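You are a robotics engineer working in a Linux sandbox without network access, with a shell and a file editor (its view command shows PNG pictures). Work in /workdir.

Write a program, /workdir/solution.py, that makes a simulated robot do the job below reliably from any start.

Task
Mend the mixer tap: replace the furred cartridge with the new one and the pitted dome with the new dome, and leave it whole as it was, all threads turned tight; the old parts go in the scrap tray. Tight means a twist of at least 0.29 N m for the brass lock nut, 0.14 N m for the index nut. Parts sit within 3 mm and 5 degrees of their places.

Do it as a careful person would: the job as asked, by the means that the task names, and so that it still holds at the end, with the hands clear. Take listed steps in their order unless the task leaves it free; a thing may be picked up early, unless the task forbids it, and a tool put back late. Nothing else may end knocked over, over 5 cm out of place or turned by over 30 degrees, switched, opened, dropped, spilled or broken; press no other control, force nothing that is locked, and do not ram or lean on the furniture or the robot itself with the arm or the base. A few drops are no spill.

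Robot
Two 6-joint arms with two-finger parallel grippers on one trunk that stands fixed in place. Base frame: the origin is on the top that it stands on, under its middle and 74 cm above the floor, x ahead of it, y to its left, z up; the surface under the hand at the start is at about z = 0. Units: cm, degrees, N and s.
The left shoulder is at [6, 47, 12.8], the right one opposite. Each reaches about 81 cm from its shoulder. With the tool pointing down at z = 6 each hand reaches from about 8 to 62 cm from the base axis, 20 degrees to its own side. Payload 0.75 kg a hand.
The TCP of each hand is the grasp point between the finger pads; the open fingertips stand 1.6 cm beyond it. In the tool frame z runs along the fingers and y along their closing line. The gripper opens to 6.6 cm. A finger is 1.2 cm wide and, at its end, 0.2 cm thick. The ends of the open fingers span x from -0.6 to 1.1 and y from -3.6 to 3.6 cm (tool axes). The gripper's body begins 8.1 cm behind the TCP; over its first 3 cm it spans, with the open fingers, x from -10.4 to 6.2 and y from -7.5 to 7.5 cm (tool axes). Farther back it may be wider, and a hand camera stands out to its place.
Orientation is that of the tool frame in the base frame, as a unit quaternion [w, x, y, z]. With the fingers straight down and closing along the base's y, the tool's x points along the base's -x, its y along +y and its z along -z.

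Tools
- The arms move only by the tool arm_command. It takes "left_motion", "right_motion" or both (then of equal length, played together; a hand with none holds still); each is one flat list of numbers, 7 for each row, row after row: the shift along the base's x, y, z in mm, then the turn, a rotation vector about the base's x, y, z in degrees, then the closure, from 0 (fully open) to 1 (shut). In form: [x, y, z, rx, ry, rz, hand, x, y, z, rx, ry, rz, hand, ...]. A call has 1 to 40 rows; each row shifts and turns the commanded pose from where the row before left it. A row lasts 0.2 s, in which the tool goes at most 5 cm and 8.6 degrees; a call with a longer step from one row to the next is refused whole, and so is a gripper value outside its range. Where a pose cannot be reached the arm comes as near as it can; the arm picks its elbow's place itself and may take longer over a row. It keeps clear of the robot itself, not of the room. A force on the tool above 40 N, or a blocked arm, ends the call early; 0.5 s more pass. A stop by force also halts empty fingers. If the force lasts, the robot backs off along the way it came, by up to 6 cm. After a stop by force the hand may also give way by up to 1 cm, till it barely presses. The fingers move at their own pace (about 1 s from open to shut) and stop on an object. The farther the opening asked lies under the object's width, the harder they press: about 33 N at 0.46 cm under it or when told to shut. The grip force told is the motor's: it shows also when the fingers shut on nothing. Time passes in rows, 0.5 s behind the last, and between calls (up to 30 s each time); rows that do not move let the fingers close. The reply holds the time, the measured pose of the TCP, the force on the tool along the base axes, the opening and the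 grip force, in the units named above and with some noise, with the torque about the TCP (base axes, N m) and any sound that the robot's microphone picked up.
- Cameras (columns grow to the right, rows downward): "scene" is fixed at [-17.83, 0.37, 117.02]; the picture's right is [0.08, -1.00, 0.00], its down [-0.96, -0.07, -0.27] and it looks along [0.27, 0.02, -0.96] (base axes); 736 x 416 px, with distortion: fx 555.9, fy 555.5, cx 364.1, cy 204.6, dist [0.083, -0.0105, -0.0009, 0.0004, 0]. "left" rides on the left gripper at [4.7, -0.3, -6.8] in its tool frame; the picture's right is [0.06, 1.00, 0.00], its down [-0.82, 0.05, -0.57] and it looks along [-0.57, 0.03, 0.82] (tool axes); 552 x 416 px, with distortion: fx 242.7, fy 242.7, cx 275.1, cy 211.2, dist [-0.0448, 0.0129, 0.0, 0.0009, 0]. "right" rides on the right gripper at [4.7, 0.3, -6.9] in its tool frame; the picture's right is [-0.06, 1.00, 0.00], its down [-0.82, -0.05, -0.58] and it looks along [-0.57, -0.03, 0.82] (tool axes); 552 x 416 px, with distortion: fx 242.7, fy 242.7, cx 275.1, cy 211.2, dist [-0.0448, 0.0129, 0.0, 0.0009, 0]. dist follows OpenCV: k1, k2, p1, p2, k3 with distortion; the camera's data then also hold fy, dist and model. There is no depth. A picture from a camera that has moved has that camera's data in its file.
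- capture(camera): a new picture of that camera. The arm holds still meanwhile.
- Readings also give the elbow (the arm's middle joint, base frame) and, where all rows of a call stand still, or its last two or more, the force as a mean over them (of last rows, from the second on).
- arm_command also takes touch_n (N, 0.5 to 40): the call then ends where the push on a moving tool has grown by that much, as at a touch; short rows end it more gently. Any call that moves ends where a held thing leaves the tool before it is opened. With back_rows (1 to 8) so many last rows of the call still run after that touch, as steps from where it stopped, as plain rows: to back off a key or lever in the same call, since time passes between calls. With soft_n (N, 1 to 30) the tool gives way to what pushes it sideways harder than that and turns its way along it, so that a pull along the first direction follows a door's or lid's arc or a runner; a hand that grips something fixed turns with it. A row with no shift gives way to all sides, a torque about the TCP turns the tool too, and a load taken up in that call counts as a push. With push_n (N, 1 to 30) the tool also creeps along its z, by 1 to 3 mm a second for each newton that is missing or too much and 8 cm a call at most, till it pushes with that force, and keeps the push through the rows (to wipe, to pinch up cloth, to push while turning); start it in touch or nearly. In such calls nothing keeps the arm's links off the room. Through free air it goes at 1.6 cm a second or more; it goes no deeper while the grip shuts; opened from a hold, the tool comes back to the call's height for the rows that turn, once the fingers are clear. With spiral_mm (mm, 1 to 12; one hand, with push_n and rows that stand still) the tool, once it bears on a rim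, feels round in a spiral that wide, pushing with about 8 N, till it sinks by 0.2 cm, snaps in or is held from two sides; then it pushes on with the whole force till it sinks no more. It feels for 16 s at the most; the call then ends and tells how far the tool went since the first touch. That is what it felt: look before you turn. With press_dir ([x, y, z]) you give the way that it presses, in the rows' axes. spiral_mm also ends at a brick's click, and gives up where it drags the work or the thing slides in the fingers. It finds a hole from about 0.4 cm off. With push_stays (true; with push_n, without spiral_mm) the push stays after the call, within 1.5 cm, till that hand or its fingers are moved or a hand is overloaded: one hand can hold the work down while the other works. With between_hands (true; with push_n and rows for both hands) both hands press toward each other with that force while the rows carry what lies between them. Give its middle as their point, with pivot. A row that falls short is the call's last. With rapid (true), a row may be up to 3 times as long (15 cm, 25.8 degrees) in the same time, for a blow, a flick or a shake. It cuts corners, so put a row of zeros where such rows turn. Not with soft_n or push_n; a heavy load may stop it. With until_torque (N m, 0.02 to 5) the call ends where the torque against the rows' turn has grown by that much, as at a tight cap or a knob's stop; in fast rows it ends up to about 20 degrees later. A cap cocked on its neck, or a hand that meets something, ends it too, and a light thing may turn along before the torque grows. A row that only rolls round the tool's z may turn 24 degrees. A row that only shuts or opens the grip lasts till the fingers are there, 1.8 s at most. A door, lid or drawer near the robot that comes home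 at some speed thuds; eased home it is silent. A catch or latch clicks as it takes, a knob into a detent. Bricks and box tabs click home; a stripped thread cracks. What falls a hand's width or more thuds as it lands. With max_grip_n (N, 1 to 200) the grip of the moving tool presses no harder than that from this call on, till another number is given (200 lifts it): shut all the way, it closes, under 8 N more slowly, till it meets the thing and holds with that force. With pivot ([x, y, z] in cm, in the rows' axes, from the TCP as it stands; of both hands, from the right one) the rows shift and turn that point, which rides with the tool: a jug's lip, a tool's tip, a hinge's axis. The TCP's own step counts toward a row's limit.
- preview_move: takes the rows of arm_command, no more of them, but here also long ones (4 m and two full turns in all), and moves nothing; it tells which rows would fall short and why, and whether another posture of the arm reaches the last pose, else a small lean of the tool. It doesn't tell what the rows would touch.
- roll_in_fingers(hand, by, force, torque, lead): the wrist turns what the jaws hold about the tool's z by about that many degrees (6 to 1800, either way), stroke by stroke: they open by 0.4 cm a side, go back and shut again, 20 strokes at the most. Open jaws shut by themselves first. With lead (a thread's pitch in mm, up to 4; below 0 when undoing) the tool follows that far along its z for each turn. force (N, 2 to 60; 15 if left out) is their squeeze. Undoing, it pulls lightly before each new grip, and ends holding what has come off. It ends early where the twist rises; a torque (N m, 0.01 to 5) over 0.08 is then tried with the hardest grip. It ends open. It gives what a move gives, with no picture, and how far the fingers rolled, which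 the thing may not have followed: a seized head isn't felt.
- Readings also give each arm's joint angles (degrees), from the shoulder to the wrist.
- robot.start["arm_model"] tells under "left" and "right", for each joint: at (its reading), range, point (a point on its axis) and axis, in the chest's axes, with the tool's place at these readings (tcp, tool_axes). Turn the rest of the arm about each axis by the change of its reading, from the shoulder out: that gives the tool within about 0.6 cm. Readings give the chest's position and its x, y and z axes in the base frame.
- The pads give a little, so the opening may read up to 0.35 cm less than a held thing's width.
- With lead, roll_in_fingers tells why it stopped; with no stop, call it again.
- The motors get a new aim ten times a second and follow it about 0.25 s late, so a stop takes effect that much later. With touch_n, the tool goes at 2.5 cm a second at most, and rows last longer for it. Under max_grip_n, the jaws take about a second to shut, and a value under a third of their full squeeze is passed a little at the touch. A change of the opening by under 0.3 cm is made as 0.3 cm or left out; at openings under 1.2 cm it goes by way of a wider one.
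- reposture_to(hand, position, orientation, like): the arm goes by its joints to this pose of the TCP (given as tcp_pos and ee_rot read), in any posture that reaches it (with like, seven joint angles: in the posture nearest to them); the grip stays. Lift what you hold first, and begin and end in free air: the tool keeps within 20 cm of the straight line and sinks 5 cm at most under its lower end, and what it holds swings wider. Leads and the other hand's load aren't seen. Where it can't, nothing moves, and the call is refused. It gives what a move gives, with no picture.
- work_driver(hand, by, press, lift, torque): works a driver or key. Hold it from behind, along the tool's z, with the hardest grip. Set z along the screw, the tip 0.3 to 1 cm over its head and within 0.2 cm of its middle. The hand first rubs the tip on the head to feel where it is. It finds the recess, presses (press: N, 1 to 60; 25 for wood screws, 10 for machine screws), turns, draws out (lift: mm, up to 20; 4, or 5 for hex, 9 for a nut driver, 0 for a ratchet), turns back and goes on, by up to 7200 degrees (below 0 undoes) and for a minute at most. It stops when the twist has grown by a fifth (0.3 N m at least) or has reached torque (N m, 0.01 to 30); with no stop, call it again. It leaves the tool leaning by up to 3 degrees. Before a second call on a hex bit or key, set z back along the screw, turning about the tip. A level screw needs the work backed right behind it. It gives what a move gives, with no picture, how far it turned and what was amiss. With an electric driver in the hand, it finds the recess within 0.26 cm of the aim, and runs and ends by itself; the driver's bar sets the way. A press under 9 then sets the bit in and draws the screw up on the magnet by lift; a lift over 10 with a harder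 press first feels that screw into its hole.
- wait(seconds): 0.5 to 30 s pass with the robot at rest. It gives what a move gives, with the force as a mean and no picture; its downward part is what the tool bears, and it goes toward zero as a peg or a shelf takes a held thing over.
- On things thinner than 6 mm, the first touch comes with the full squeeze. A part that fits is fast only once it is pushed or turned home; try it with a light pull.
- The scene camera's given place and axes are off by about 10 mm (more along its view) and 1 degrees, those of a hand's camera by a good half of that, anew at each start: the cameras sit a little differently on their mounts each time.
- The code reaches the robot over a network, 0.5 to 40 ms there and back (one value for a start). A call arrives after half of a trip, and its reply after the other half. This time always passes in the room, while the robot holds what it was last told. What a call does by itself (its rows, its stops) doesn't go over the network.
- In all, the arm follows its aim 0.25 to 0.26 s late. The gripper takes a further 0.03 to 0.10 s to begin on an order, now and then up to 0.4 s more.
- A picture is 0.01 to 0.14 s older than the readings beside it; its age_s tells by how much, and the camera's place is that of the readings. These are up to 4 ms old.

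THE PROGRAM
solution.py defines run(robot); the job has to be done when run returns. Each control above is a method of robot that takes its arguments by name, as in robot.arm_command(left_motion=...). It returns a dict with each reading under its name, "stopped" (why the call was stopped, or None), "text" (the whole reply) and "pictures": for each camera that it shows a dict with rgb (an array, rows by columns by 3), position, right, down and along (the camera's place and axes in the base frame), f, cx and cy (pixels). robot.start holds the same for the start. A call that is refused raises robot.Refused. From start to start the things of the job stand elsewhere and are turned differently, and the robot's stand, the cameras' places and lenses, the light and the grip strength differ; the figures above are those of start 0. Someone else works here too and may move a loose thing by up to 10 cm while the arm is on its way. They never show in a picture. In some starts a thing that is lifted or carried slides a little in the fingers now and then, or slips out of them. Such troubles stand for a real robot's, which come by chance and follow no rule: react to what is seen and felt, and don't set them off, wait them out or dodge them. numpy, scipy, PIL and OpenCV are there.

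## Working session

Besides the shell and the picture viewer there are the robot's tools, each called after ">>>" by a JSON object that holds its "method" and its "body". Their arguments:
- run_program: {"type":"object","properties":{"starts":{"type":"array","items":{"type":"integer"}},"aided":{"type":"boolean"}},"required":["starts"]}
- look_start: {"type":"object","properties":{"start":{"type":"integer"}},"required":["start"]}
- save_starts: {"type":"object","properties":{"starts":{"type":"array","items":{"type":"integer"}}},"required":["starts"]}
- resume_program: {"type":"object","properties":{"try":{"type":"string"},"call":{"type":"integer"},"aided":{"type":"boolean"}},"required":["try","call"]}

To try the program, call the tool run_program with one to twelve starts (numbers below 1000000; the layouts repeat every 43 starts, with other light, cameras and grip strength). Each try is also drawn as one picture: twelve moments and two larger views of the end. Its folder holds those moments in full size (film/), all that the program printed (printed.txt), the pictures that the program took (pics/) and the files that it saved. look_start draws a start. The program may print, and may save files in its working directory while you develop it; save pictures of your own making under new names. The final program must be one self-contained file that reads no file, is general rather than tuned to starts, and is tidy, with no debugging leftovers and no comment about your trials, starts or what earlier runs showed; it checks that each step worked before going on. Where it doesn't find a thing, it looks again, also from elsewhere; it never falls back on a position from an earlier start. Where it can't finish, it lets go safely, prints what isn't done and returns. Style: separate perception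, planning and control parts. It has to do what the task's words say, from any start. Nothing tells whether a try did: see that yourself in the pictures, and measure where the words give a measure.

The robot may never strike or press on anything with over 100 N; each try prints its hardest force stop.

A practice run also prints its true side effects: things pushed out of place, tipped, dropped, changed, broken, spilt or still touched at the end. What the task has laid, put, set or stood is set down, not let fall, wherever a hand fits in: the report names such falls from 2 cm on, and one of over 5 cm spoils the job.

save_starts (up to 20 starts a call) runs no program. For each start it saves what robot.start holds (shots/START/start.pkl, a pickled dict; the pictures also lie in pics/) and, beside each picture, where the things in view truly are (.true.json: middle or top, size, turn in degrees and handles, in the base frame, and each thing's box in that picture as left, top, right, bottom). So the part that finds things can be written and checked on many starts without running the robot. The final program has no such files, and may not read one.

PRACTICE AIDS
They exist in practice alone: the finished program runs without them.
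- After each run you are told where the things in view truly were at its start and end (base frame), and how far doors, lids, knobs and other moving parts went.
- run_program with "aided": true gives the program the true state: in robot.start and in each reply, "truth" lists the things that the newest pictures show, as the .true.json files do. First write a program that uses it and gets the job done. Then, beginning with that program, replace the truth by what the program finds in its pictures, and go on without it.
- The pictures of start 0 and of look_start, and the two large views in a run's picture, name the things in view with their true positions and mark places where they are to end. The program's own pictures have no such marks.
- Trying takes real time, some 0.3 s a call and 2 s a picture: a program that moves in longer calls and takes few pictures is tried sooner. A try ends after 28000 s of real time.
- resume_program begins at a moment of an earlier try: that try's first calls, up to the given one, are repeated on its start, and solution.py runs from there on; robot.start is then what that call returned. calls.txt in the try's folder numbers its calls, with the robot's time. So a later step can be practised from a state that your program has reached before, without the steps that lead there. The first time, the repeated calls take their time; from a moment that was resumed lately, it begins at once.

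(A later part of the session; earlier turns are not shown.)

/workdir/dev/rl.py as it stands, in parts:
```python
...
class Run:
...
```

```bash
cd /workdir/dev; cat p5_job.py; cat x_dev.py
```

```text
# ======================================================================================
# The job
# ======================================================================================


class Job:
    TRIES = 5

    def __init__(self, robot):
        self.robot, self.bench = robot, Bench()
        self.right, self.left = Hand(robot, "right", self.bench), Hand(robot, "left", self.bench)
        self.hand = self.right

    def steps(self):
        return [("finding the tap", self.survey),
                ("taking off the index nut", lambda: self.remove(INDEX_NUT, self.park)),
                ("taking off the lever", lambda: self.remove(LEVER, self.park)),
                ("scrapping the pitted dome", lambda: self.remove(OLD_DOME, self.scrap)),
                ("taking off the lock nut", lambda: self.remove(LOCK_NUT, self.park)),
                ("scrapping the furred cartridge", lambda: self.remove(OLD_CARTRIDGE, self.scrap)),
                ("fitting the new cartridge", lambda: self.install(NEW_CARTRIDGE)),
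                ("tightening the lock nut", lambda: self.install(LOCK_NUT)),
                ("fitting the new dome", lambda: self.install(NEW_DOME)),
                ("fitting the lever", lambda: self.install(LEVER)),
                ("tightening the index nut", lambda: self.install(INDEX_NUT)),
                ("checking the scrap tray", self.check_scrap)]

    # --- finding things ---

    def survey(self):
        bench, hand = self.bench, self.right
        if abs(self.left.pose.p[1]) < 38:
            self.left.retreat()
        hand.wake()
        views = []
        for pose in survey_poses(hand.model):
            hand.glide(pose)
            views.append(hand.look())
        middle = standing((28, 0, OLD_DOME.seat))
        domes = [seen for view in views for seen in find(view, OLD_DOME.shape, middle, 24.0, 3.0, count=3)]
        for dome in sorted(domes, key=lambda seen: -seen.score)[:4]:
            close_views = hand.calibrate(standing(at_height(dome.pose.p, 0)), 20.0, INDEX_NUT.shape, INDEX_NUT.seat)
            if close_views:
                break
        else:
            raise Trouble("the tap is not to be seen")
        views += close_views
        self.square_up(views)
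        bench.tap = hand.calibration.tap_pose()
        lever = spin(close_views, LEVER.shape, standing(at_height(hand.tap, LEVER.seat)))
        lever = refine(close_views, LEVER.shape, lever, lever, [0.05, 0.05, 0.1, 0, 0, 5])
        bench.lever_heading = heading(lever.R[:, 0])
        for view in views:
            bench.note(view)
        bench.tray = find_tray(views, hand.chain.shoulder + [20, 17, 0], 32.0)
        for part in (NEW_CARTRIDGE, NEW_DOME):
            seen = max((seen for view in views for seen in self.candidates(view, part)), key=lambda seen: seen.score, default=None)
            if seen:
                bench.loose[part] = seen.pose
            else:
                self.locate(part)

    def square_up(self, views):
        """Turn the calibrated frame so that the foot of the robot's mast lies where it belongs."""
        hand = self.right
        for view in views:
            view.camera = hand.model.camera(view.joints)
        feet = [seen.pose.p for view in views for seen in find(view, MAST_FOOT, standing(MAST_PLACE), 4.0, 0.2, count=1)
                if seen.score > 0.2]
        if feet:
            foot = np.median(feet, 0)
            hand.calibration.swing(heading(MAST_PLACE - hand.chain.shoulder) - heading(foot - hand.chain.shoulder))
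        for view in views:
            view.camera = hand.model.camera(view.joints)

    def candidates(self, view, part, near=None, reach=45.0):
        """Sightings of a loose part that don't coincide with anything else that is known."""
        others = cKDTree(self.bench.things(without=part)[:, :2])
        near = self.bench.tap.p + [0, -15, 0] if near is None else near
        near = standing(at_height(near, TRAY_FLOOR if self.bench.in_tray(near) else 0.0))
        return [seen for seen in find(view, part.shape, near, reach, 0.2)
                if seen.score > Hand.SURE and others.query(seen.pose.p[:2])[0] > 0.5 * part.shape.radius]

    def wider_views(self):
        hand = self.hand
        for pose in survey_poses(hand.model):
            hand.go(pose)
            yield hand.look()
        for turned, side in itertools.product((0, 70, -70), range(0, 360, 90)):
            yield hand.look_at(self.bench.tap.p + level(side + 45) * 13, turned)
        picture = self.robot.capture(camera="scene")["pictures"]["scene"]
        yield View(picture["rgb"], Lens(picture), given_pose(picture))

    def confirm(self, part, near, reach):
        for turned in (0, 70, -70):
            view = self.hand.look_at(near, turned)
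            for seen in self.candidates(view, part, near, reach) if view else ():
                self.bench.loose[part] = seen.pose
                return seen.pose
        return None

    def locate(self, part):
        """Where the loose part stands now: first where it was last seen, then everywhere."""
        last = self.bench.loose.pop(part, None)
        place = self.confirm(part, last.p, 14.0) if last else None
        views = self.wider_views()
        while place is None:
            view = next(views, False)
            if view is False:
                raise Trouble(f"the {part.name} is not to be seen")
            for seen in self.candidates(view, part)[:2] if view else ():
                place = place or self.confirm(part, seen.pose.p, 4.0)
        return place

    def locate_tray(self):
        """Find the tray anew; what stands in it has moved with it."""
        bench, last = self.bench, self.bench.tray
        inside = [part for part, pose in bench.loose.items() if bench.in_tray(pose.p)]
        views = list(filter(None, (self.hand.look_at(last.p, turned) for turned in (30, -30)))) if last else []
        tray = find_tray(views, last.p, 20.0) if views else None
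        wider = filter(None, self.wider_views())
        while tray is None:
            views.append(next(wider, None))
            if views[-1] is None:
                raise Trouble("the scrap tray is not to be seen")
            tray = find_tray(views, self.right.chain.shoulder + [20, 17, 0], 36.0)
        bench.tray = tray
        for part in inside:
            bench.loose[part] = bench.loose[part].shifted(tray.p - last.p)

    # --- moving parts ---

    def use(self, hand):
        """Work with this hand from now on, the other one out of its way."""
        if hand is not self.hand:
            self.hand.retreat()
            self.hand = hand
        if not hand.calibrated:
            hand.wake()
            top = self.bench.mounted[-1] if self.bench.mounted else None
            if not hand.calibrate(self.bench.tap, 0.3, top.shape if top else TAP_BODY, top.seat if top else 0.0):
                raise Trouble(f"the {hand.side} hand doesn't find the tap")

    def plan_pick(self, hand, part, place):
        """The best grasp of a loose part with which this hand can also bring it to the tap."""
        lift_to = self.bench.top + 1.0 + part.grip
        outward = heading(self.bench.tap.p - hand.chain.shoulder)
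        at_tap = at_height(self.bench.tap.p + level(outward) * (2.5 if hand is self.left else 0.0), lift_to - 1)
        pitches = [pitch for pitch in (0, 10, -10, 20, -20, 30, -30, 40)
                   if hand.model.joints_for(hand_pose(at_tap, outward + (150 if pitch < 0 else 0), pitch)) is not None]
        yaws = np.arange(0, 360, 15)
        if part is LEVER:
            yaws = heading(place.R[:, 0]) + np.array([0, 25, -25, 155, -155])
        return choose_grasp(hand.model, self.bench.obstacles(part), place.p + UP * part.grip, hand.opening_for(part),
                            yaws, pitches, lift_to)

    def pick(self, part):
        """Find the loose part and take it, with the right hand unless the left has much more room."""
        self.use(self.right)
        place = self.locate(part)
        hand, grasp = self.right, self.plan_pick(self.right, part, place)
        if grasp is None or grasp.room < 1.0:
            other = self.plan_pick(self.left, part, place)
            if other and (grasp is None or other.room > grasp.room + 0.7):
                hand = self.left
        self.use(hand)
        if hand is self.left:
            place = self.locate(part)
            grasp = self.plan_pick(hand, part, place)
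        if grasp is None or grasp.room < 0:
            raise Trouble(f"the fingers can't get at the {part.name}")
        hand.grip(part, place, grasp.pose)
        hand.carry(part)

    def detach(self, part):
        """Take the topmost part off the tap; returns False if it isn't there."""
        self.use(self.right)
        hand = self.hand
        yaw = heading(hand.tap - hand.chain.shoulder)
        if part in THREADS:
            yaw = hand.stroke_yaw(-1)
        elif part is LEVER:
            yaw = self.bench.lever_heading + (180 if abs(wrap(self.bench.lever_heading - yaw)) > 150 else 0)
        if not hand.grip_on_tap(part, yaw):
            self.bench.take_off(part)
            self.bench.loose[part] = standing(hand.tap)
            return False
        if part in THREADS:
            hand.unscrew(part)
        elif not hand.rises(3.6 if part.seat < TAP_BODY.height - 2 else 1.5, 30.0):
            raise Trouble(f"the {part.name} doesn't come off")
        hand.carry(part)
        return True

    def fetch(self, part):
        if not (part in self.bench.mounted and self.detach(part)):
            self.pick(part)

    def plan_put(self, foot, turned=None):
        """The heading that the held part is to have at `foot`: this one, or the one that leaves most room."""
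        hand, part = self.hand, self.hand.part
        point = foot + UP * np.linalg.norm(hand.hold.p)
        yaws = np.arange(0, 360, 15) if turned is None else [yaw_of(hand.placing(foot, turned))]
        grasp = choose_grasp(hand.model, self.bench.obstacles(), point, min(MAX_OPENING, part.width + 1.2), yaws,
                             [hand.upright_pitch()], point[2] + 3.5)
        if grasp is None:
            raise Trouble(f"the hand can't bring the {part.name} to its place")
        return heading((grasp.pose.R @ hand.hold.R)[:, 0])

    def park(self):
        """Set the held part down on a bare spot."""
        hand, part = self.hand, self.hand.part
        for _ in range(self.TRIES):
            spot = self.bench.parking_spot(part, hand.chain.shoulder)
            if spot is None:
                break
            view = hand.look_at(spot.p)
            if view and spot_is_bare(view, part.shape, spot):
                return hand.set_down(spot.p, self.plan_put(spot.p, heading(spot.R[:, 0]) if part is LEVER else None))
            self.bench.taken_spots.append(spot.p)
        raise Trouble(f"there is no room to put the {part.name} down")

    def scrap(self):
        """Set the held part down in the scrap tray."""
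        bench, part = self.bench, self.hand.part
        self.locate_tray()
        spot = bench.tray_spot(part)
        self.hand.set_down(spot, self.plan_put(spot))
        if not bench.in_tray(bench.loose[part].p, 0.7 * part.shape.radius):
            raise Trouble(f"the {part.name} is not in the tray")

    def mount(self, part):
        """Bring the held part onto the tap and make it fast."""
        hand, bench = self.hand, self.bench
        self.right.heard, self.left.heard = [], []
        hand.lower_onto_tap(self.plan_put(at_height(hand.tap, part.seat), bench.lever_heading if part is LEVER else None))
        bench.put_on(part, hand.foot[2])
        hand.release(hand.opening_for(part))
        if part in THREADS:
            self.tighten(part)
        seated = self.sits(part)
        if part in PUSHES and not seated:
            self.use(self.right)
            self.hand.push_home(part)
            seated = self.sits(part)
        if not seated:
            raise Trouble(f"the {part.name} doesn't sit in its place")

    def tighten(self, part):
        """Grip the nut that rests on its thread squarely, and screw it on."""
        self.hand.rise_from(part)
        self.use(self.right)
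        if not self.hand.grip_on_tap(part, self.hand.stroke_yaw(1)):
            raise Trouble(f"the {part.name} is not to be seen on the tap")
        twist = self.hand.screw_on(part)
        self.bench.proud = 0.0
        print(f"The {part.name} is tightened to about {twist:.2f} N m.")

    def sits(self, part):
        """Whether the part that has just been fitted is seen in its place; the lever must have snapped in, too."""
        hand, bench = self.hand, self.bench
        hand.rise_from(part)
        seen = hand.see_on_tap(part, bench.proud + 1.5)
        if seen is None:
            raise Trouble(f"the {part.name} is not to be seen on the tap")
        rise = seen.p[2] - part.seat
        bench.proud = rise if rise > 0.28 else 0.0
        if part is LEVER and abs(wrap(heading(seen.R[:, 0]) - bench.lever_heading)) > 3.0:
            raise Trouble("the lever doesn't point the way it did")
        return not bench.proud and (part is not LEVER or "snap" in hand.heard)

    def check_scrap(self):
        """See that the old parts are still in the tray."""
        self.use(self.right)
        self.locate_tray()
        for part in (OLD_DOME, OLD_CARTRIDGE):
            if not self.bench.in_tray(self.locate(part).p):
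                self.remove(part, self.scrap)

    # --- steps, each tried again after a mishap ---

    def persist(self, part, finish):
        """Take the part from wherever it is and `finish` with it."""
        for attempt in range(1, self.TRIES + 1):
            try:
                if attempt > 1:
                    self.free_hand()
                self.fetch(part)
                return finish()
            except Trouble as trouble:
                self.note_loss()
                if attempt == self.TRIES:
                    raise
                print(f"{str(trouble).capitalize()}; trying again.")

    def note_loss(self):
        """A part that has left the fingers is sought below them: on the tap, if that is there."""
        hand, bench = self.hand, self.bench
        if hand.part and not hand.held:
            if np.linalg.norm((hand.foot - hand.tap)[:2]) < 3:
                bench.put_on(hand.part, hand.foot[2])
            else:
                bench.loose[hand.part] = standing(at_height(hand.foot, 0))
            hand.part = None

    def free_hand(self):
        """Put down what the hand holds, or let go of what it grips, and rise."""
        hand = self.hand
        if hand.part:
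            self.park()
        else:
            if hand.held:
                hand.slide(hand.pose.shifted(-UP * 2), 3.0)
            hand.release(max(hand.width + 1.2, 4.0))
        above = Pose(at_height(hand.pose.p, max(hand.pose.p[2], hand.carry_height)), hand.pose.R)
        hand.go(hand.model.reaching(above) or above)

    def remove(self, part, put_away):
        self.persist(part, put_away)

    def install(self, part):
        self.persist(part, lambda: self.mount(part))

    def stand_clear(self):
        try:
            self.free_hand()
            self.hand.retreat()
        except Trouble as trouble:
            print(f"The hand could not be brought clear: {trouble}.")


def run(robot):
    job = Job(robot)
    steps = job.steps()
    try:
        while steps:
            steps[0][1]()
            steps.pop(0)
    except (Trouble, robot.Refused) as trouble:
        print(f"Stopped: {trouble}. Not done: {', '.join(name for name, _ in steps)}.")
    job.stand_clear()
    if not steps:
        print("The tap is mended.")


# ---- development harness: logging only ----
import pickle,time,traceback,os,resource
np.set_printoptions(precision=2, suppress=True, linewidth=220)
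LOGF=None; META=[]; DEV=dict(n=0,truth=None,job=None,depth=0,pic=0,t=0)
def log(*a):
    global LOGF
    if LOGF is None: LOGF=open('log.txt','w')
    print('%4d'%DEV['n']+' '*DEV['depth'],*a,file=LOGF); LOGF.flush()
class Spy:
    def __init__(s,robot): s.robot=robot; s.start=robot.start; s.Refused=robot.Refused
    def __getattr__(s,name):
        def f(**kw):
            DEV['n']+=1; r=getattr(s.robot,name)(**kw)
            if name=='capture': DEV['truth']=r.get('truth'); DEV['pic']+=1; return r
            extra=[l for l in r['text'].split('\n') if l and not l.startswith(('t:','left_','right_','chest','right joints allow','left joints allow','stops so far','taken'))]
            if extra: log('TEXT',name,extra)
            DEV['t']=r['t']
            return r
        return f
def fmt(x):
    if isinstance(x,Part): return x.name
    if isinstance(x,Shape): return next((p.name for p in ALLP if p.shape is x),'shape')
    if isinstance(x,Pose): return '%s/%.0f'%(x.p,heading(x.R[:,0])) if x.R[2,2]>0 else '%s/y%.0f/t%.0f'%(x.p,yaw_of(x),np.degrees(np.arccos(min(1,-x.R[2,2]))))
    if isinstance(x,Sighting): return '%s s%.2f'%(fmt(x.pose),x.score)
    if isinstance(x,Grasp): return '%s room %.1f'%(fmt(x.pose),x.room)
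    if isinstance(x,float): return '%.2f'%x
    if isinstance(x,np.ndarray): return str(x) if x.size<=6 and x.ndim==1 else '.'
    if isinstance(x,(list,tuple)): return '['+', '.join(fmt(v) for v in x[:3])+']'
    if isinstance(x,(View,Hand,Job,ArmModel)) or callable(x): return getattr(x,'side','') or '.'
    return str(x)
ALLP=[INDEX_NUT,LEVER,LOCK_NUT,OLD_DOME,NEW_DOME,OLD_CARTRIDGE,NEW_CARTRIDGE]
def truth_of(part):
    for t in DEV['truth'] or []:
        if part.name in t['name'] and 'centre' in t:
            c=np.array([*t['centre'][:2],t['foot_top_z'][0]],float)
            if part is LEVER: c-=level(t['yaw']+270)*3.45
            return c,t['yaw']+270,t['tilt']
def traced(cls,name,enter=False,after=None):
    f=getattr(cls,name)
    def g(*a,**k):
        if enter: log('>',name,*map(fmt,a[1:])); DEV['depth']+=1
        try: r=f(*a,**k)
        except Trouble as e:
            if not getattr(e,'told',0): e.told=1; log('!! TROUBLE in',name,e,'p',DEV['job'].hand.pose.p,'w',DEV['job'].hand.width)
            raise
        finally: DEV['depth']-=enter
        if not enter: log(name,*map(fmt,a[1:]),'->',fmt(r),*(after(a,r) if after else ()))
        return r
    setattr(cls,name,g)
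for n in('survey','remove','install','pick','detach','park','scrap','mount','locate','locate_tray','free_hand','sits','check_scrap'): traced(Job,n,True)
for n in('plan_pick',): traced(Job,n)
for n in('grip','grip_on_tap','set_down','unscrew','screw_on','lower_onto_tap','push_home','calibrate'): traced(Hand,n,True)
def vs(h,part,pose):
    t=truth_of(part)
    if not t or pose is None: return ()
    T=DEV.get('tap'); return ('TRUE',t[0],'tilt',t[2],'err',pose.p-t[0]-(h.tap-T if T is not None else 0))
traced(Hand,'measure',after=lambda a,r:vs(a[0],a[1],r))
traced(Hand,'inspect',after=lambda a,r:(a[0].part.name,'hold',a[0].hold.p,'pitch %.1f'%a[0].upright_pitch(),'s%.2f'%DEV['held'].score,*vs(a[0],a[0].part,a[0].pose@a[0].hold)))
traced(Hand,'slide',after=lambda a,r:('p',a[0].pose.p,'F',a[0].force))
traced(Hand,'close'); traced(Hand,'see_on_tap',after=lambda a,r:('s%.2f'%DEV['ontap'].score,*vs(a[0],a[1],r))); traced(Hand,'_tighten',after=lambda a,r:('z %.2f'%a[0].pose.p[2],np.array(DEV.pop('tw',[])[-22:])))
traced(Calibration,'fit_fingers'); traced(Calibration,'swing')
traced(Calibration,'fit_tap',after=lambda a,r:([len(m[1]) for m in a[0].marks],'q',a[0].quality(),a[0].model.errors,a[0].tap))
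_roll=Hand.roll
def roll(s,a,**k):
    r=_roll(s,a,**k)
    if 0<a<50: DEV.setdefault('tw',[]).append(s.twist)
    return r
Hand.roll=roll
_settle=Hand.settle
def settle(s,g,point=(0,0,0),**k):
    r=_settle(s,g,point,**k)
    if not r: log('settle failed',s.error(g,point))
    return r
Hand.settle=settle
_find,_held,_ontap=find,find_held,find_on_tap
def find_on_tap(view,shape,seat,rise):
    r=DEV['ontap']=_ontap(view,shape,seat,rise); META.append(dict(kind='ontap',pic=view.pic,shape=fmt(shape),near=tuple(seat),reach=rise,cam=tuple(view.camera),res=[(tuple(r.pose),r.score)])); return r
_read=Arm._read
def read(s,r):
    _read(s,r)
    if hasattr(s,'aim'):
        st=[f.name for f in traceback.extract_stack() if f.name not in('g','read','_call','_send','_follow','f','<lambda>')][-4:]
        DEV.setdefault('cf',open('steps.txt','w')) if 'cf' not in DEV else 0
        print(DEV['n'],s.side[0],'/'.join(st),s.pose.p,'j6 %.0f'%s.q[5],'F',s.force,'tw %.2f w %.2f'%(s.twist,s.width),'lag',s.aim-s.q,file=DEV['cf'],flush=True)
Arm._read=read
def find(view,shape,near,reach,*a,**k):
    r=_find(view,shape,near,reach,*a,**k); META.append(dict(kind='find',pic=view.pic,shape=fmt(shape),near=tuple(near),reach=reach,cam=tuple(view.camera),res=[(tuple(x.pose),x.score) for x in r]))
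    if DEV['job'].bench.tap and 'locate' in ''.join(x.name for x in traceback.extract_stack()) or reach in(3.,2.): log('   find',view.pic,fmt(shape),fmt(r))
    return r
def find_held(view,shape,exp):
    r=DEV['held']=_held(view,shape,exp); META.append(dict(kind='held',pic=view.pic,shape=fmt(shape),near=tuple(exp),cam=tuple(view.camera),res=[(tuple(r.pose),r.score)])); return r
_vinit=View.__init__
def vinit(s,rgb,lens,camera,covered=(),joints=None):
    _vinit(s,rgb,lens,camera,covered,joints); s.pic=DEV['pic']; h=DEV['job'].hand
    META.append(dict(kind='view',pic=s.pic,lens=lens.__dict__,cam=tuple(camera),covered=covered,q=joints,side=h.side,w=h.width,tool=tuple(h.pose),errors=h.model.errors.copy(),truth=DEV['truth'],tap=h.tap))
View.__init__=vinit
_survey=Job.survey
def survey(s):
    T={t['name']:t for t in s.robot.start.get('truth',[])}
    _survey(s); b=s.bench
    if 'index nut' in T: DEV['tap']=at_height(T['index nut']['centre'],0)
    log('TAP',fmt(b.tap),'true',DEV.get('tap'),'lever %.1f'%b.lever_heading,'tray',fmt(b.tray),T.get('scrap tray',{}).get('centre'),[(p.name,v.p,T.get(p.name,{}).get('centre')) for p,v in b.loose.items()])
    im=np.zeros((*b.bare.shape,3),np.uint8); im[b.seen]=90; im[b.bare]=(90,160,210); im[b.white&~b.bare]=255; im=cv2.resize(im,None,fx=5,fy=5,interpolation=0)
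    for P,col in((b.clutter(),None),(b.things(),(0,160,0))):
        for x,y,z in P[np.argsort(P[:,2])]: cv2.circle(im,(int((y+72.5)*5),int((x+14.5)*5)),1,col or ((0,0,255) if z>5 else (255,0,0)),-1)
    cv2.imwrite('map.png',im[::-1,::-1])
Job.survey=survey
_jinit=Job.__init__
def jinit(s,robot): _jinit(s,robot); DEV['job']=s
Job.__init__=jinit
_steps=Job.steps
Job.steps=lambda s:_steps(s)[:globals().get('NSTEPS',99)]
_run=run
def run(robot):
    t0=time.time(); c0=time.process_time()
    try: _run(Spy(robot))
    except Exception: log(traceback.format_exc()); raise
    finally:
        log('END t',DEV['t'],'real %.0f cpu %.0f mem %.0f'%(time.time()-t0,time.process_time()-c0,resource.getrusage(resource.RUSAGE_SELF).ru_maxrss/1024))
        h=DEV['job'].right; pickle.dump(dict(meta=META,errors=h.model.errors,tap=h.tap,start={k:v for k,v in robot.start.items()}),open('meta.pkl','wb'))
```

```bash
cd /workdir/runs; for d in 02[5-9]* 03*; do if [ -f $d/log.txt ]; then grep -H -B0 "TROUBLE" $d/log.txt | cut -c1-190; fi; done; cat /workdir/dev/G; cat /workdir/dev/rl.py /workdir/dev/pv.py
```

```text
028_start0/log.txt: 229   !! TROUBLE in park there is no room to put the lever down p [ 27.27 -52.89  24.24] w 4.32
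--
028_start0/log.txt: 244    !! TROUBLE in park there is no room to put the lever down p [ 33.65 -59.5   24.17] w 4.32
--
028_start0/log.txt: 259   !! TROUBLE in park there is no room to put the lever down p [  9.47 -68.62  24.06] w 4.32
029_start0/log.txt: 210    !! TROUBLE in unscrew the index nut doesn't come off its thread p [19.03 -5.23 22.07] w 2.3
--
029_start0/log.txt: 250    !! TROUBLE in unscrew the part left the fingers p [17.37 -4.93 22.12] w 0.0
--
029_start0/log.txt: 911    !! TROUBLE in check_seat the lever doesn't sit in its place p [19.09 -5.14 22.23] w 6.01
029_start12/log.txt: 163    !! TROUBLE in unscrew the part left the fingers p [27.16 -5.67 21.98] w 0.0
--
029_start12/log.txt: 567    !! TROUBLE in grip the lock nut is not where it was p [ 40.38 -34.88   6.41] w 6.37
029_start30/log.txt: 158    !! TROUBLE in unscrew the fingers don't hold the index nut p [23.97 -4.88 21.96] w 0.3
--
029_start30/log.txt: 166    !! TROUBLE in grip the index nut is not where it was p [23.99 -4.89 25.26] w 4.0
--
029_start30/log.txt: 173    !! TROUBLE in grip the index nut is not where it was p [23.97 -4.82 25.26] w 4.0
--
029_start30/log.txt: 180    !! TROUBLE in grip the index nut is not where it was p [23.93 -4.72 25.29] w 4.0
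--
029_start30/log.txt: 188    !! TROUBLE in grip the index nut is not where it was p [24.03 -4.94 25.24] w 4.0
029_start8/log.txt: 647    !! TROUBLE in lower_onto_tap the new cartridge doesn't go onto the tap p [24.21 -4.57 20.84] w 3.33
--
029_start8/log.txt: 892    !! TROUBLE in lower_onto_tap the new cartridge doesn't go onto the tap p [24.09 -4.79 19.99] w 3.33
--
029_start8/log.txt:1145    !! TROUBLE in lower_onto_tap the new cartridge doesn't go onto the tap p [24.2  -5.11 19.89] w 3.33
--
029_start8/log.txt:1397    !! TROUBLE in lower_onto_tap the new cartridge doesn't go onto the tap p [24.02 -5.06 20.29] w 3.33
--
029_start8/log.txt:1663    !! TROUBLE in lower_onto_tap the new cartridge doesn't go onto the tap p [24.15 -4.9  19.95] w 3.33
033_start1/log.txt: 171    !! TROUBLE in slide the part left the fingers p [24.35 -0.29 25.15] w 0.0
033_start13/log.txt: 957    !! TROUBLE in lower_onto_tap the new cartridge doesn't go onto the tap p [34.41 -4.43 18.98] w 3.37
033_start27/log.txt: 772   !! TROUBLE in pick the part left the fingers p [ 40.05 -27.05   4.83] w 0.0
033_start4/log.txt: 135    !! TROUBLE in slide the part left the fingers p [28.79 -5.25 25.39] w 0.0
--
033_start4/log.txt: 848    !! TROUBLE in grip the lever is not where it was p [ 35.01 -23.1    5.53] w 6.05
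034_start11/log.txt: 536   !! TROUBLE in pick the part left the fingers p [ 24.57 -13.73   9.07] w 0.0
--
034_start11/log.txt: 936    !! TROUBLE in grip the index nut is not where it was p [  9.6  -12.     5.39] w 4.0
--
034_start11/log.txt: 962   !! TROUBLE in mount the index nut is askew in the fingers p [ 0.68 -9.42  5.81] w 2.29
034_start13/log.txt: 567   !! TROUBLE in mount the hand can't bring the new cartridge to its place p [32.38 10.9   9.42] w 3.33
--
034_start13/log.txt: 937    !! TROUBLE in grip the lever is not where it was p [  8.04 -18.75   5.49] w 6.05
034_start2/log.txt: 732    !! TROUBLE in grip the new dome is not where it was p [ 20.54 -13.18   6.37] w 6.44
--
034_start2/log.txt: 924    !! TROUBLE in grip something is in the way of the fingers at the index nut p [ 36.9  -14.24   1.64] w 3.98
035_start15/log.txt: 597   !! TROUBLE in pick the part left the fingers p [ 36.87 -22.08   6.5 ] w 0.0
035_start16/log.txt: 559    !! TROUBLE in grip the lock nut is not where it was p [ 40.01 -34.89   6.24] w 6.42
035_start18/log.txt: 835    !! TROUBLE in grip the index nut is not where it was p [  6.96 -17.94   5.32] w 4.0
035_start20/log.txt: 429   !! TROUBLE in slide the part left the fingers p [28.9  -4.26 21.12] w 0.0
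--
035_start20/log.txt: 530    !! TROUBLE in locate the furred cartridge is not to be seen p [ 35.98 -12.77  24.08] w 5.12
--
035_start20/log.txt: 599    !! TROUBLE in locate the furred cartridge is not to be seen p [ 35.84 -12.51  23.96] w 6.3
--
035_start20/log.txt: 677    !! TROUBLE in locate the furred cartridge is not to be seen p [ 36.02 -12.61  24.07] w 6.6
--
035_start20/log.txt: 745    !! TROUBLE in locate the furred cartridge is not to be seen p [ 35.96 -12.65  23.97] w 6.6
035_start21/log.txt: 556    !! TROUBLE in grip the lock nut is not where it was p [ 29.09 -21.83   6.07] w 6.41
--
035_start21/log.txt: 584   !! TROUBLE in mount the lock nut is askew in the fingers p [ 21.69 -16.     6.3 ] w 4.73
035_start24/log.txt: 412   !! TROUBLE in slide the part left the fingers p [19.02 -4.91 18.91] w 2.28
--
035_start24/log.txt: 883    !! TROUBLE in sits the lever is not to be seen on the tap p [19.06 -5.06 23.53] w 6.02
--
035_start24/log.txt: 910    !! TROUBLE in grip the lever is not where it was p [ 33.12 -17.09   5.39] w 6.0
--
035_start24/log.txt: 990    !! TROUBLE in grip the index nut is not where it was p [  6.93 -18.7    5.46] w 4.01
036_start31/log.txt: 550   !! TROUBLE in pick the part left the fingers p [ 25.13 -22.75   6.64] w 0.0
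#!/bin/bash
# G n pattern : grep the last n logs
for d in $(ls -d /workdir/runs/* | tail -$1); do echo "== $(basename $d)"; grep -E "$2" $d/log.txt | cut -c1-${3:-260}; done
from see import *
exec(open('/workdir/dev/p2_plan.py').read())
BYNAME={p.name:p for p in PARTS.values()}
class Run:
    def __init__(s,tag):
        s.dir=sorted(glob.glob(f'/workdir/runs/{tag}*'))[-1]; d=pickle.load(open(s.dir+'/meta.pkl','rb')); s.__dict__.update(d)
        fs=[f for f in glob.glob(s.dir+'/pics/*.png') if not f.split('/')[-1].startswith('000')]
        s.files=[None]+sorted(fs,key=lambda f:int(f.split('/')[-1].split('_')[0]))
        s.vm={m['pic']:m for m in s.meta if m['kind']=='view'}
        s.model=ArmModel(s.start,'right'); s.model.errors=s.errors
    def rgb(s,k): return cv2.imread(s.files[k])[...,::-1].copy()
    def view(s,k,cam=None):
        m=s.vm[k]; c=Pose(*cam) if cam is not None else (s.model.camera(m['q']) if m['side']=='right' and m['q'] is not None else Pose(*m['cam']))
        v=View(s.rgb(k),mk(Lens,m['lens']),c,m['covered'],m['q']); v.pic=k; return v
# pv.py run:pic,pic ... : pictures with the fitted outlines
from rl import *
import sys
ims=[]
for a in sys.argv[1:]:
    r,ns=a.split(':'); R=Run(r)
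    for n in map(int,ns.split(',')):
        im=R.rgb(n)
        if n in R.vm:
          for m in R.meta:
            if m['pic']==n and m['kind']!='view' and m['res'] and m['shape'] in BYNAME:
                v=R.view(n,m['cam']); p=Pose(*m['res'][0][0]); sh=BYNAME[m['shape']].shape
                for x in drawn(v,sh,p)[1]:
                    if 0<=x[0]<im.shape[1]-1 and 0<=x[1]<im.shape[0]-1: im[int(round(x[1])),int(round(x[0]))]=(0,255,0)
                cv2.putText(im,'%s %s %.2f'%(m['kind'],m['shape'],m['res'][0][1]),(5,32),0,0.5,(255,255,0),1)
        im=cv2.resize(im[...,::-1].copy(),(552,416)); cv2.putText(im,r+' %d'%n,(5,15),0,0.5,(0,255,255),1); ims.append(im)
while len(ims)%3: ims.append(ims[0]*0)
cv2.imwrite('/workdir/dev/view/b.png',np.vstack([np.hstack(ims[i:i+3]) for i in range(0,len(ims),3)]))
```

```bash
cd /workdir/runs; grep -n "" 035_start20/log.txt | sed -n 60,140p | cut -c1-220; ls 035_start20 035_start20/film; cat 035_start20/printed.txt
```

```text
60: 270   > locate_tray
61: 278   > set_down [ 39.47 -33.54   0.4 ] .
62: 282    inspect -> None pitted dome hold [-0.09  0.01  2.82] pitch -0.7 s0.86 TRUE [ 39.2 -34.3   3.8] tilt 1 err [0.28 0.06 0.04]
63: 291    slide [ 39.43 -33.52   2.22]/y-45/t1 3.00 -> 1.05 p [ 39.49 -33.45   3.27] F [-1.6  0.   7. ]
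64: 296       find 36 pitted dome [[ 39.63 -33.49   0.47]/13 s0.83]
65: 296    measure pitted dome [ 39.53 -33.46   0.4 ]/13 2.00 -> [ 39.63 -33.49   0.47]/13 TRUE [ 39.4 -34.2   0.4] tilt 0 err [0.38 0.08 0.07]
66: 296 > remove lock nut .
67: 296  > detach lock nut
68: 296   > grip_on_tap lock nut -55.68
69: 303    see_on_tap lock nut 3.50 -> [28.84 -4.31 12.97]/120 s0.70 TRUE [29. -5. 13.] tilt 0 err [-0.02  0.06 -0.03]
70: 309    slide [28.86 -4.37 15.7 ]/y-56/t0 4.00 -> -0.11 p [28.85 -4.38 15.59] F [-1.3 -2.   1.3]
71: 310    close 30.00 -> 4.72
72: 310   > unscrew lock nut [0.15, 3.00, 0.29]
73: 321    close 30.00 -> 4.72
74: 336    close 30.00 -> 4.69
75: 348    close 30.00 -> 4.72
76: 362    close 30.00 -> 4.65
77: 371    slide [28.96 -4.31 18.13]/y-228/t1 7.00 -> -0.20 p [28.94 -4.3  18.34] F [-4.2 -6.7 -4.9]
78: 374   inspect -> None lock nut hold [ 0.05 -0.01  2.87] pitch 1.4 s0.75 TRUE [29.2 -4.9 21. ] tilt 1 err [-0.01 -0.03 -0.01]
79: 374  > park
80: 379   > set_down [ 31. -48.   0.] .
81: 383    inspect -> None lock nut hold [ 0.04 -0.    2.88] pitch 1.3 s0.75 TRUE [ 30.9 -48.5   3.6] tilt 1 err [0.39 0.02 0.03]
82: 393    slide [ 30.97 -48.     1.88]/y0/t1 3.00 -> 1.00 p [ 31.03 -48.02   2.88] F [-0.6 -1.  11.1]
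83: 398       find 41 lock nut [[ 31.05 -48.02  -0.05]/175 s0.69]
84: 398    measure lock nut [ 31.08 -48.02   0.  ]/175 2.00 -> [ 31.05 -48.02  -0.05]/175 TRUE [ 30.8 -48.6   0. ] tilt 0 err [ 0.4  -0.04 -0.05]
85: 398 > remove furred cartridge .
86: 398  > detach furred cartridge
87: 398   > grip_on_tap furred cartridge 61.82
88: 405    see_on_tap furred cartridge 3.50 -> [28.85 -4.42 10.65]/120 s0.67 TRUE [29.  -5.  10.6] tilt 0 err [-0.   -0.05  0.05]
89: 414    slide [28.86 -4.37 16.1 ]/y62/t0 4.00 -> -0.12 p [28.83 -4.42 15.98] F [-0.3  0.2  2.6]
90: 415    close 30.00 -> 3.33
91: 429   TEXT arm_command ['stopped in row 2 (right hand): the held thing left the tool; the commanded pose is now the measured one']
92: 429   !! TROUBLE in slide the part left the fingers p [28.9  -4.26 21.12] w 0.0
93: 429  > free_hand
94: 434  > detach furred cartridge
95: 434   > grip_on_tap furred cartridge 61.82
96: 448    see_on_tap furred cartridge 3.50 -> None s0.00
97: 448  > pick furred cartridge
98: 448   > locate furred cartridge
99: 452       find 46 furred cartridge [[31.53  0.36 -0.01]/0 s0.20, [29.77 -5.57 -0.02]/0 s0.04, [36.83 -8.73 -0.01]/0 s0.00]
100: 455       find 47 furred cartridge [[ 20.1  -18.03  -0.08]/-0 s0.59, [21.26 -0.6   0.01]/0 s0.22, [38.13 -8.71  0.  ]/0 s0.09]
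101: 458       find 48 furred cartridge [[ 20.13 -18.04  -0.11]/0 s0.62, [35.97 -8.88 -0.  ]/-0 s0.31, [28.3  -4.89  0.04]/0 s0.15]
102: 463       find 49 furred cartridge [[30.78  0.34  0.01]/0 s0.13, [29.68 18.33  0.  ]/0 s0.11, [29.68 18.23  0.01]/-0 s0.10]
103: 467       find 50 furred cartridge [[37.17 13.8   0.01]/-0 s0.29, [36.   12.18 -0.02]/-0 s0.21, [31.57 -2.55 -0.02]/0 s0.19]
104: 471       find 51 furred cartridge []
105: 476       find 52 furred cartridge [[31.16 -0.66  0.01]/-0 s0.17, [44.46 10.42 -0.  ]/0 s0.17, [43.72  9.77  0.  ]/0 s0.17]
106: 479       find 53 furred cartridge [[ 20.12 -17.89  -0.07]/-0 s0.53, [43.51  5.72 -0.01]/0 s0.26, [31.05 -1.67 -0.01]/0 s0.18]
107: 482       find 54 furred cartridge [[ 20.18 -17.93  -0.06]/0 s0.28, [33.75  7.68 -0.01]/0 s0.25, [31.55 -2.83  0.01]/-0 s0.24]
108: 485       find 55 furred cartridge [[ 20.27 -17.89  -0.06]/0 s0.40, [39.12 13.91 -0.01]/0 s0.23, [33.6  -0.74  0.  ]/0 s0.10]
109: 488       find 56 furred cartridge [[ 20.13 -18.06  -0.04]/0 s0.53, [ 30.6  -48.23  -0.  ]/0 s0.26, [ 29.21 -45.23  -0.01]/-0 s0.00]
110: 491       find 57 furred cartridge [[ 20.23 -18.04  -0.06]/-0 s0.49, [27.13 -0.86 -0.  ]/-0 s0.16, [ 30.1  -46.72   0.  ]/0 s0.07]
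111: 494       find 58 furred cartridge [[ 31.97 -48.63  -0.  ]/-0 s0.32, [ 31.34 -47.57  -0.03]/-0 s0.18, [ 30.54 -48.89  -0.  ]/-0 s0.08]
112: 498       find 59 furred cartridge [[30.18 -2.95  0.01]/0 s0.13, [37.5  -2.84  0.  ]/0 s0.00, [36.72 -7.56 -0.01]/-0 s0.00]
113: 501       find 60 furred cartridge [[29.3  -5.24 -0.02]/0 s0.15, [37.51 -7.77  0.02]/-0 s0.05, [34.27 -0.55 -0.01]/0 s0.04]
114: 504       find 61 furred cartridge [[45.13 17.48 -0.03]/-0 s0.25, [45.24 17.67 -0.04]/0 s0.24, [33.63 -1.82 -0.01]/0 s0.20]
115: 507       find 62 furred cartridge [[21.81 11.46 -0.02]/-0 s0.27, [27.57 -3.82  0.02]/-0 s0.12, [29.65 -2.76  0.01]/0 s0.06]
116: 510       find 63 furred cartridge []
117: 514       find 64 furred cartridge [[31.56 13.19  0.01]/-0 s0.24, [30.37 -3.32  0.01]/-0 s0.15, [31.74 11.55  0.02]/0 s0.15]
118: 517       find 65 furred cartridge [[ 20.06 -18.    -0.12]/0 s0.51, [ 7.46 17.94 -0.03]/-0 s0.29, [10.36 15.21  0.04]/-0 s0.24]
119: 520       find 66 furred cartridge []
120: 523       find 67 furred cartridge [[ 20.26 -17.95  -0.08]/0 s0.60, [33.67 -4.12  0.  ]/0 s0.12, [36.15 -5.5   0.  ]/0 s0.09]
121: 526       find 68 furred cartridge [[ 20.25 -18.09  -0.12]/0 s0.42, [ 25.7  -40.68  -0.02]/0 s0.07, [ 31.79 -10.06  -0.  ]/0 s0.00]
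122: 529       find 69 furred cartridge [[ 29.92 -38.56  -0.01]/-0 s0.16, [ 33.01 -38.83   0.01]/0 s0.05, [37.75 -3.73 -0.02]/-0 s0.03]
123: 530       find 70 furred cartridge [[31.26 -6.76  0.01]/-0 s0.31, [26.91 -5.25  0.01]/-0 s0.14, [34.5  -0.18 -0.  ]/-0 s0.05]
124: 530    !! TROUBLE in locate the furred cartridge is not to be seen p [ 35.98 -12.77  24.08] w 5.12
125: 530  > free_hand
126: 532  > pick furred cartridge
127: 532   > locate furred cartridge
128: 537       find 71 furred cartridge [[29.73 18.55 -0.  ]/-0 s0.11, [31.05  1.83  0.01]/0 s0.07, [29.   -1.76 -0.01]/0 s0.01]
129: 540       find 72 furred cartridge [[32.17 -1.7   0.01]/-0 s0.24, [36.37 12.41 -0.03]/-0 s0.22, [36.26 12.39 -0.01]/0 s0.21]
130: 543       find 73 furred cartridge [[31.14 -0.75  0.03]/0 s0.19, [43.22  8.97  0.  ]/-0 s0.12, [34.17 -2.28 -0.01]/0 s0.09]
131: 546       find 74 furred cartridge [[ 20.14 -17.91  -0.06]/-0 s0.50, [31.14 -1.65 -0.02]/0 s0.19, [33.16 -3.64 -0.01]/0 s0.14]
132: 550       find 75 furred cartridge [[ 20.15 -17.94  -0.06]/0 s0.27, [31.47 -2.93 -0.  ]/-0 s0.25, [34.12  7.68  0.  ]/0 s0.24]
133: 553       find 76 furred cartridge [[ 20.26 -17.9   -0.05]/-0 s0.41, [39.22 14.13 -0.01]/-0 s0.24, [ 30.37 -46.87   0.01]/-0 s0.17]
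134: 556       find 77 furred cartridge [[ 20.15 -18.1   -0.04]/0 s0.54, [ 27.53 -47.55   0.01]/0 s0.00]
135: 559       find 78 furred cartridge [[ 20.21 -18.01  -0.08]/-0 s0.47, [27.13 -0.95 -0.03]/-0 s0.19, [29.99 -1.46 -0.  ]/0 s0.13]
136: 562       find 79 furred cartridge [[ 30.37 -48.93  -0.01]/-0 s0.20, [ 31.41 -47.44  -0.01]/0 s0.13, [ 31.79 -48.29  -0.01]/-0 s0.06]
137: 566       find 80 furred cartridge [[37.7  -7.99  0.01]/-0 s0.11, [37.86 -2.57  0.01]/0 s0.00, [30.03 -3.17 -0.02]/0 s0.00]
138: 570       find 81 furred cartridge [[30.1  -5.93  0.  ]/0 s0.12, [39.53 -8.42 -0.01]/0 s0.07, [29.   -4.46 -0.01]/-0 s0.04]
139: 574       find 82 furred cartridge [[ 20.14 -17.97  -0.05]/0 s0.48, [42.52 15.64  0.02]/0 s0.25, [44.68 17.28  0.02]/0 s0.24]
140: 577       find 83 furred cartridge [[22.14 10.92  0.  ]/-0 s0.25, [22.14 10.92 -0.  ]/-0 s0.25, [38.4  -4.87 -0.04]/-0 s0.07]
035_start20:
calls.txt
film
film.png
log.txt
map.png
meta.pkl
pics
printed.txt
solution.py
steps.txt

035_start20/film:
00_0s.png
01_35s.png
02_73s.png
03_128s.png
04_177s.png
05_246s.png
06_340s.png
07_466s.png
08_608s.png
09_699s.png
10_793s.png
11_887s.png
The part left the fingers; trying again.
The furred cartridge is not to be seen; trying again.
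The furred cartridge is not to be seen; trying again.
The furred cartridge is not to be seen; trying again.
Stopped: the furred cartridge is not to be seen. Not done: scrapping the furred cartridge, fitting the new cartridge, tightening the lock nut, fitting the new dome, fitting the lever, tightening the index nut, checking the scrap tray.
```

```bash
cd /workdir/dev; python3 pv.py 035_start20:42,43,44,45,46,47; cat see.py | head -30; python3 - <<'E'
import sys; sys.path.insert(0,'/workdir/dev')
from rl import *
R=Run('035_start20')
for k in (43,44,45):
    m=R.vm[k]; print(k,m['tool'][0],[t for t in m['truth'] if 'furred' in t['name']])
E
sed -n '/^41[4-9] /,/^436 /p' ../runs/035_start20/steps.txt | cut -c1-150
```

```text
from lib import *
exec(open('/workdir/dev/p1_see.py').read())
NAMES=dict(index='index nut',lever='tap lever',nut='lock nut',dome='new dome',olddome='pitted dome',cart='new cartridge',oldcart='furred cartridge')
def view_of(p,m): return View(p['rgb'],m.lens,p['cam'],finger_shadows(m.lens,m.mount(),p['w']))
def overlay(v,shape,pose,size=420,col=(0,255,255)):
    _,px,n=drawn(v,shape,pose); lo,hi=px.min(0),px.max(0); c=(lo+hi)/2; s=size/((hi-lo).max()*1.25+6)
    M=np.array([[s,0,size/2-s*c[0]],[0,s,size/2-s*c[1]]]); im=cv2.warpAffine(np.clip(v.rgb*(.6+.4/255*v.open[...,None])*1.15,0,255).astype(np.uint8),M,(size,size),flags=cv2.INTER_CUBIC)
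    for q in px@M[:,:2].T+M[:,2]: cv2.circle(im,(int(q[0]*8),int(q[1]*8)),9,col,-1,cv2.LINE_AA,3)
    return im
def true_pose(p,X,key):
    for t in p['truth'] or []:
        if NAMES[key] in t['name']:
            s=np.array([6,-47,0.]); a=heading(X['tap']-s)-heading(np.array([19,-5,0])-s); c=np.array([*t['centre'][:2],t['foot_top_z'][0]],float); yaw=t['yaw']+270
            if key=='lever': c-=level(yaw)*3.45
            return Pose(turn(UP*a)@(c-s)+s,turn(UP*(yaw+a)))
PARTS=dict(index=INDEX_NUT,lever=LEVER,nut=LOCK_NUT,dome=NEW_DOME,olddome=OLD_DOME,cart=NEW_CARTRIDGE,oldcart=OLD_CARTRIDGE)
SHAPES={k:p.shape for k,p in PARTS.items()}
43 [28.69 -4.5  22.53] [{'name': 'furred cartridge', 'centre': [28.4, -6.0, 17.9], 'size': [3.5, 3.5, 10.0], 'yaw': -174.0, 'tilt': 16, 'foot_top_z': [12.4, 23.4]}]
44 [28.78 -4.31 23.21] [{'name': 'furred cartridge', 'centre': [28.4, -6.0, 17.9], 'size': [3.5, 3.5, 10.0], 'yaw': -174.0, 'tilt': 15, 'foot_top_z': [12.4, 23.4]}]
45 [29.05 -4.44 23.24] [{'name': 'furred cartridge', 'centre': [28.4, -6.0, 17.9], 'size': [3.5, 3.5, 10.0], 'yaw': -174.0, 'tilt': 15, 'foot_top_z': [12.4, 23.4]}]
414 r grip_on_tap/_come_down_and_shut/slide/lean [28.83 -4.42 15.98] j6 -0 F [-0.3  0.2  2.6] tw 0.04 w 5.05 lag [ 0.05 -0.22 -0.43  0.03  0.24 -0.06]
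415 r grip_on_tap/_come_down_and_shut/shut_on/close [28.8  -4.44 15.87] j6 -0 F [-2.9 -6.8  0. ] tw 0.00 w 3.33 lag [ 0.05 -0.37 -0.41 -0.01  0.09 -0.
416 r detach/rises/slide/lean [28.8  -4.44 15.87] j6 -0 F [ -5.2  -8.7 -12.5] tw -0.07 w 3.33 lag [-0.09 -1.12 -2.04  0.06  0.74 -0.01]
417 r detach/rises/slide/lean [28.78 -4.51 15.94] j6 -0 F [ -1.   -1.  -12.8] tw -0.01 w 3.33 lag [-0.1  -2.16 -2.05  0.06  0.4  -0.01]
418 r detach/rises/slide/lean [28.78 -4.5  15.94] j6 -0 F [ -3.7  -5.8 -17.5] tw -0.00 w 3.33 lag [-0.03 -2.41 -2.25  0.03  0.52 -0.01]
419 r detach/rises/slide/lean [28.77 -4.49 16.05] j6 -0 F [ -4.8  -7.  -18.8] tw -0.01 w 3.33 lag [-0.05 -2.69 -2.16  0.02  0.28 -0.01]
420 r detach/rises/slide/lean [28.78 -4.5  16.22] j6 -0 F [  0.    1.4 -13.8] tw -0.02 w 3.33 lag [-0.04 -2.85 -2.16 -0.06  0.19 -0.01]
421 r detach/rises/slide/lean [28.77 -4.5  16.29] j6 -0 F [ -3.   -3.9 -18.7] tw 0.02 w 3.33 lag [ 0.07 -3.02 -2.38 -0.13  0.31 -0.01]
422 r detach/rises/slide/lean [28.78 -4.48 16.81] j6 -0 F [ -3.5  -7.2 -19.1] tw 0.02 w 3.33 lag [ 0.05 -3.24 -1.61 -0.13 -0.52 -0.01]
423 r detach/rises/slide/lean [28.79 -4.47 17.11] j6 -0 F [ -3.5  -6.5 -18.5] tw 0.00 w 3.33 lag [ 0.06 -3.17 -1.88 -0.13 -0.14 -0.01]
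424 r detach/rises/slide/lean [28.78 -4.47 17.37] j6 -0 F [ -2.8  -6.  -18.8] tw -0.03 w 3.33 lag [ 0.06 -3.15 -2.07 -0.13  0.02 -0.  ]
425 r detach/rises/slide/lean [28.81 -4.47 17.8 ] j6 -0 F [ -3.8  -6.1 -18.8] tw -0.04 w 3.33 lag [ 0.06 -3.23 -1.76 -0.12 -0.3  -0.  ]
426 r detach/rises/slide/lean [28.79 -4.47 17.95] j6 -0 F [ -1.6  -2.3 -19.1] tw -0.03 w 3.33 lag [ 0.11 -3.15 -2.3  -0.12  0.23  0.  ]
427 r detach/rises/slide/lean [28.78 -4.46 18.44] j6 -0 F [ -2.1  -3.6 -17.4] tw -0.06 w 3.33 lag [ 0.05 -3.33 -1.68 -0.13 -0.43  0.01]
428 r detach/rises/slide/lean [28.77 -4.49 18.7 ] j6 -0 F [ -0.9  -2.5 -18.2] tw -0.07 w 3.33 lag [ 0.03 -3.11 -2.25 -0.13  0.11  0.01]
429 r detach/rises/slide/lean [28.9  -4.26 21.12] j6 -0 F [ 0.7  0.  -2.4] tw 0.00 w 0.00 lag [-0.   -1.78 -0.42 -0.   -0.22  0.01]
430 r persist/free_hand/release/relax [28.92 -4.27 21.12] j6 -0 F [-0.4 -0.3 -4.4] tw 0.07 w 0.00 lag [-0.05 -0.71 -0.89 -0.01  0.18 -0.02]
431 r free_hand/release/open/rest [28.94 -4.28 21.12] j6 -0 F [-0.2 -0.5 -3.4] tw 0.04 w 3.99 lag [-0.06 -0.71 -0.89  0.09  0.18 -0.02]
432 r free_hand/go/glide/travel [29.02 -4.07 24.24] j6 -0 F [ -4.6 -10.2  -4.6] tw 0.01 w 3.99 lag [-0.07  0.22 -0.43  0.03  0.04  0.08]
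433 r persist/free_hand/go/anchor [29.06 -4.07 24.24] j6 -0 F [1.6 3.  1.3] tw 0.02 w 3.99 lag [-0.01 -1.25 -0.43  0.07 -0.08 -0.03]
434 r free_hand/go/glide/travel [28.99 -4.18 23.93] j6 -0 F [4.8 9.4 3.9] tw 0.10 w 3.99 lag [-0.02 -1.98  0.63  0.06 -0.37  0.25]
435 r detach/grip_on_tap/open/rest [29.   -4.27 23.73] j6 -0 F [ 5.8 11.5  5.7] tw 0.04 w 5.12 lag [ 0.   -1.84  0.01  0.17 -0.12  0.25]
436 r grip_on_tap/go/glide/travel [28.71 -4.49 22.56] j6 -0 F [-0.4  1.4  3.3] tw -0.11 w 5.12 lag [-0.03 -0.36 -0.02 -0.16  0.09 -0.22]
```

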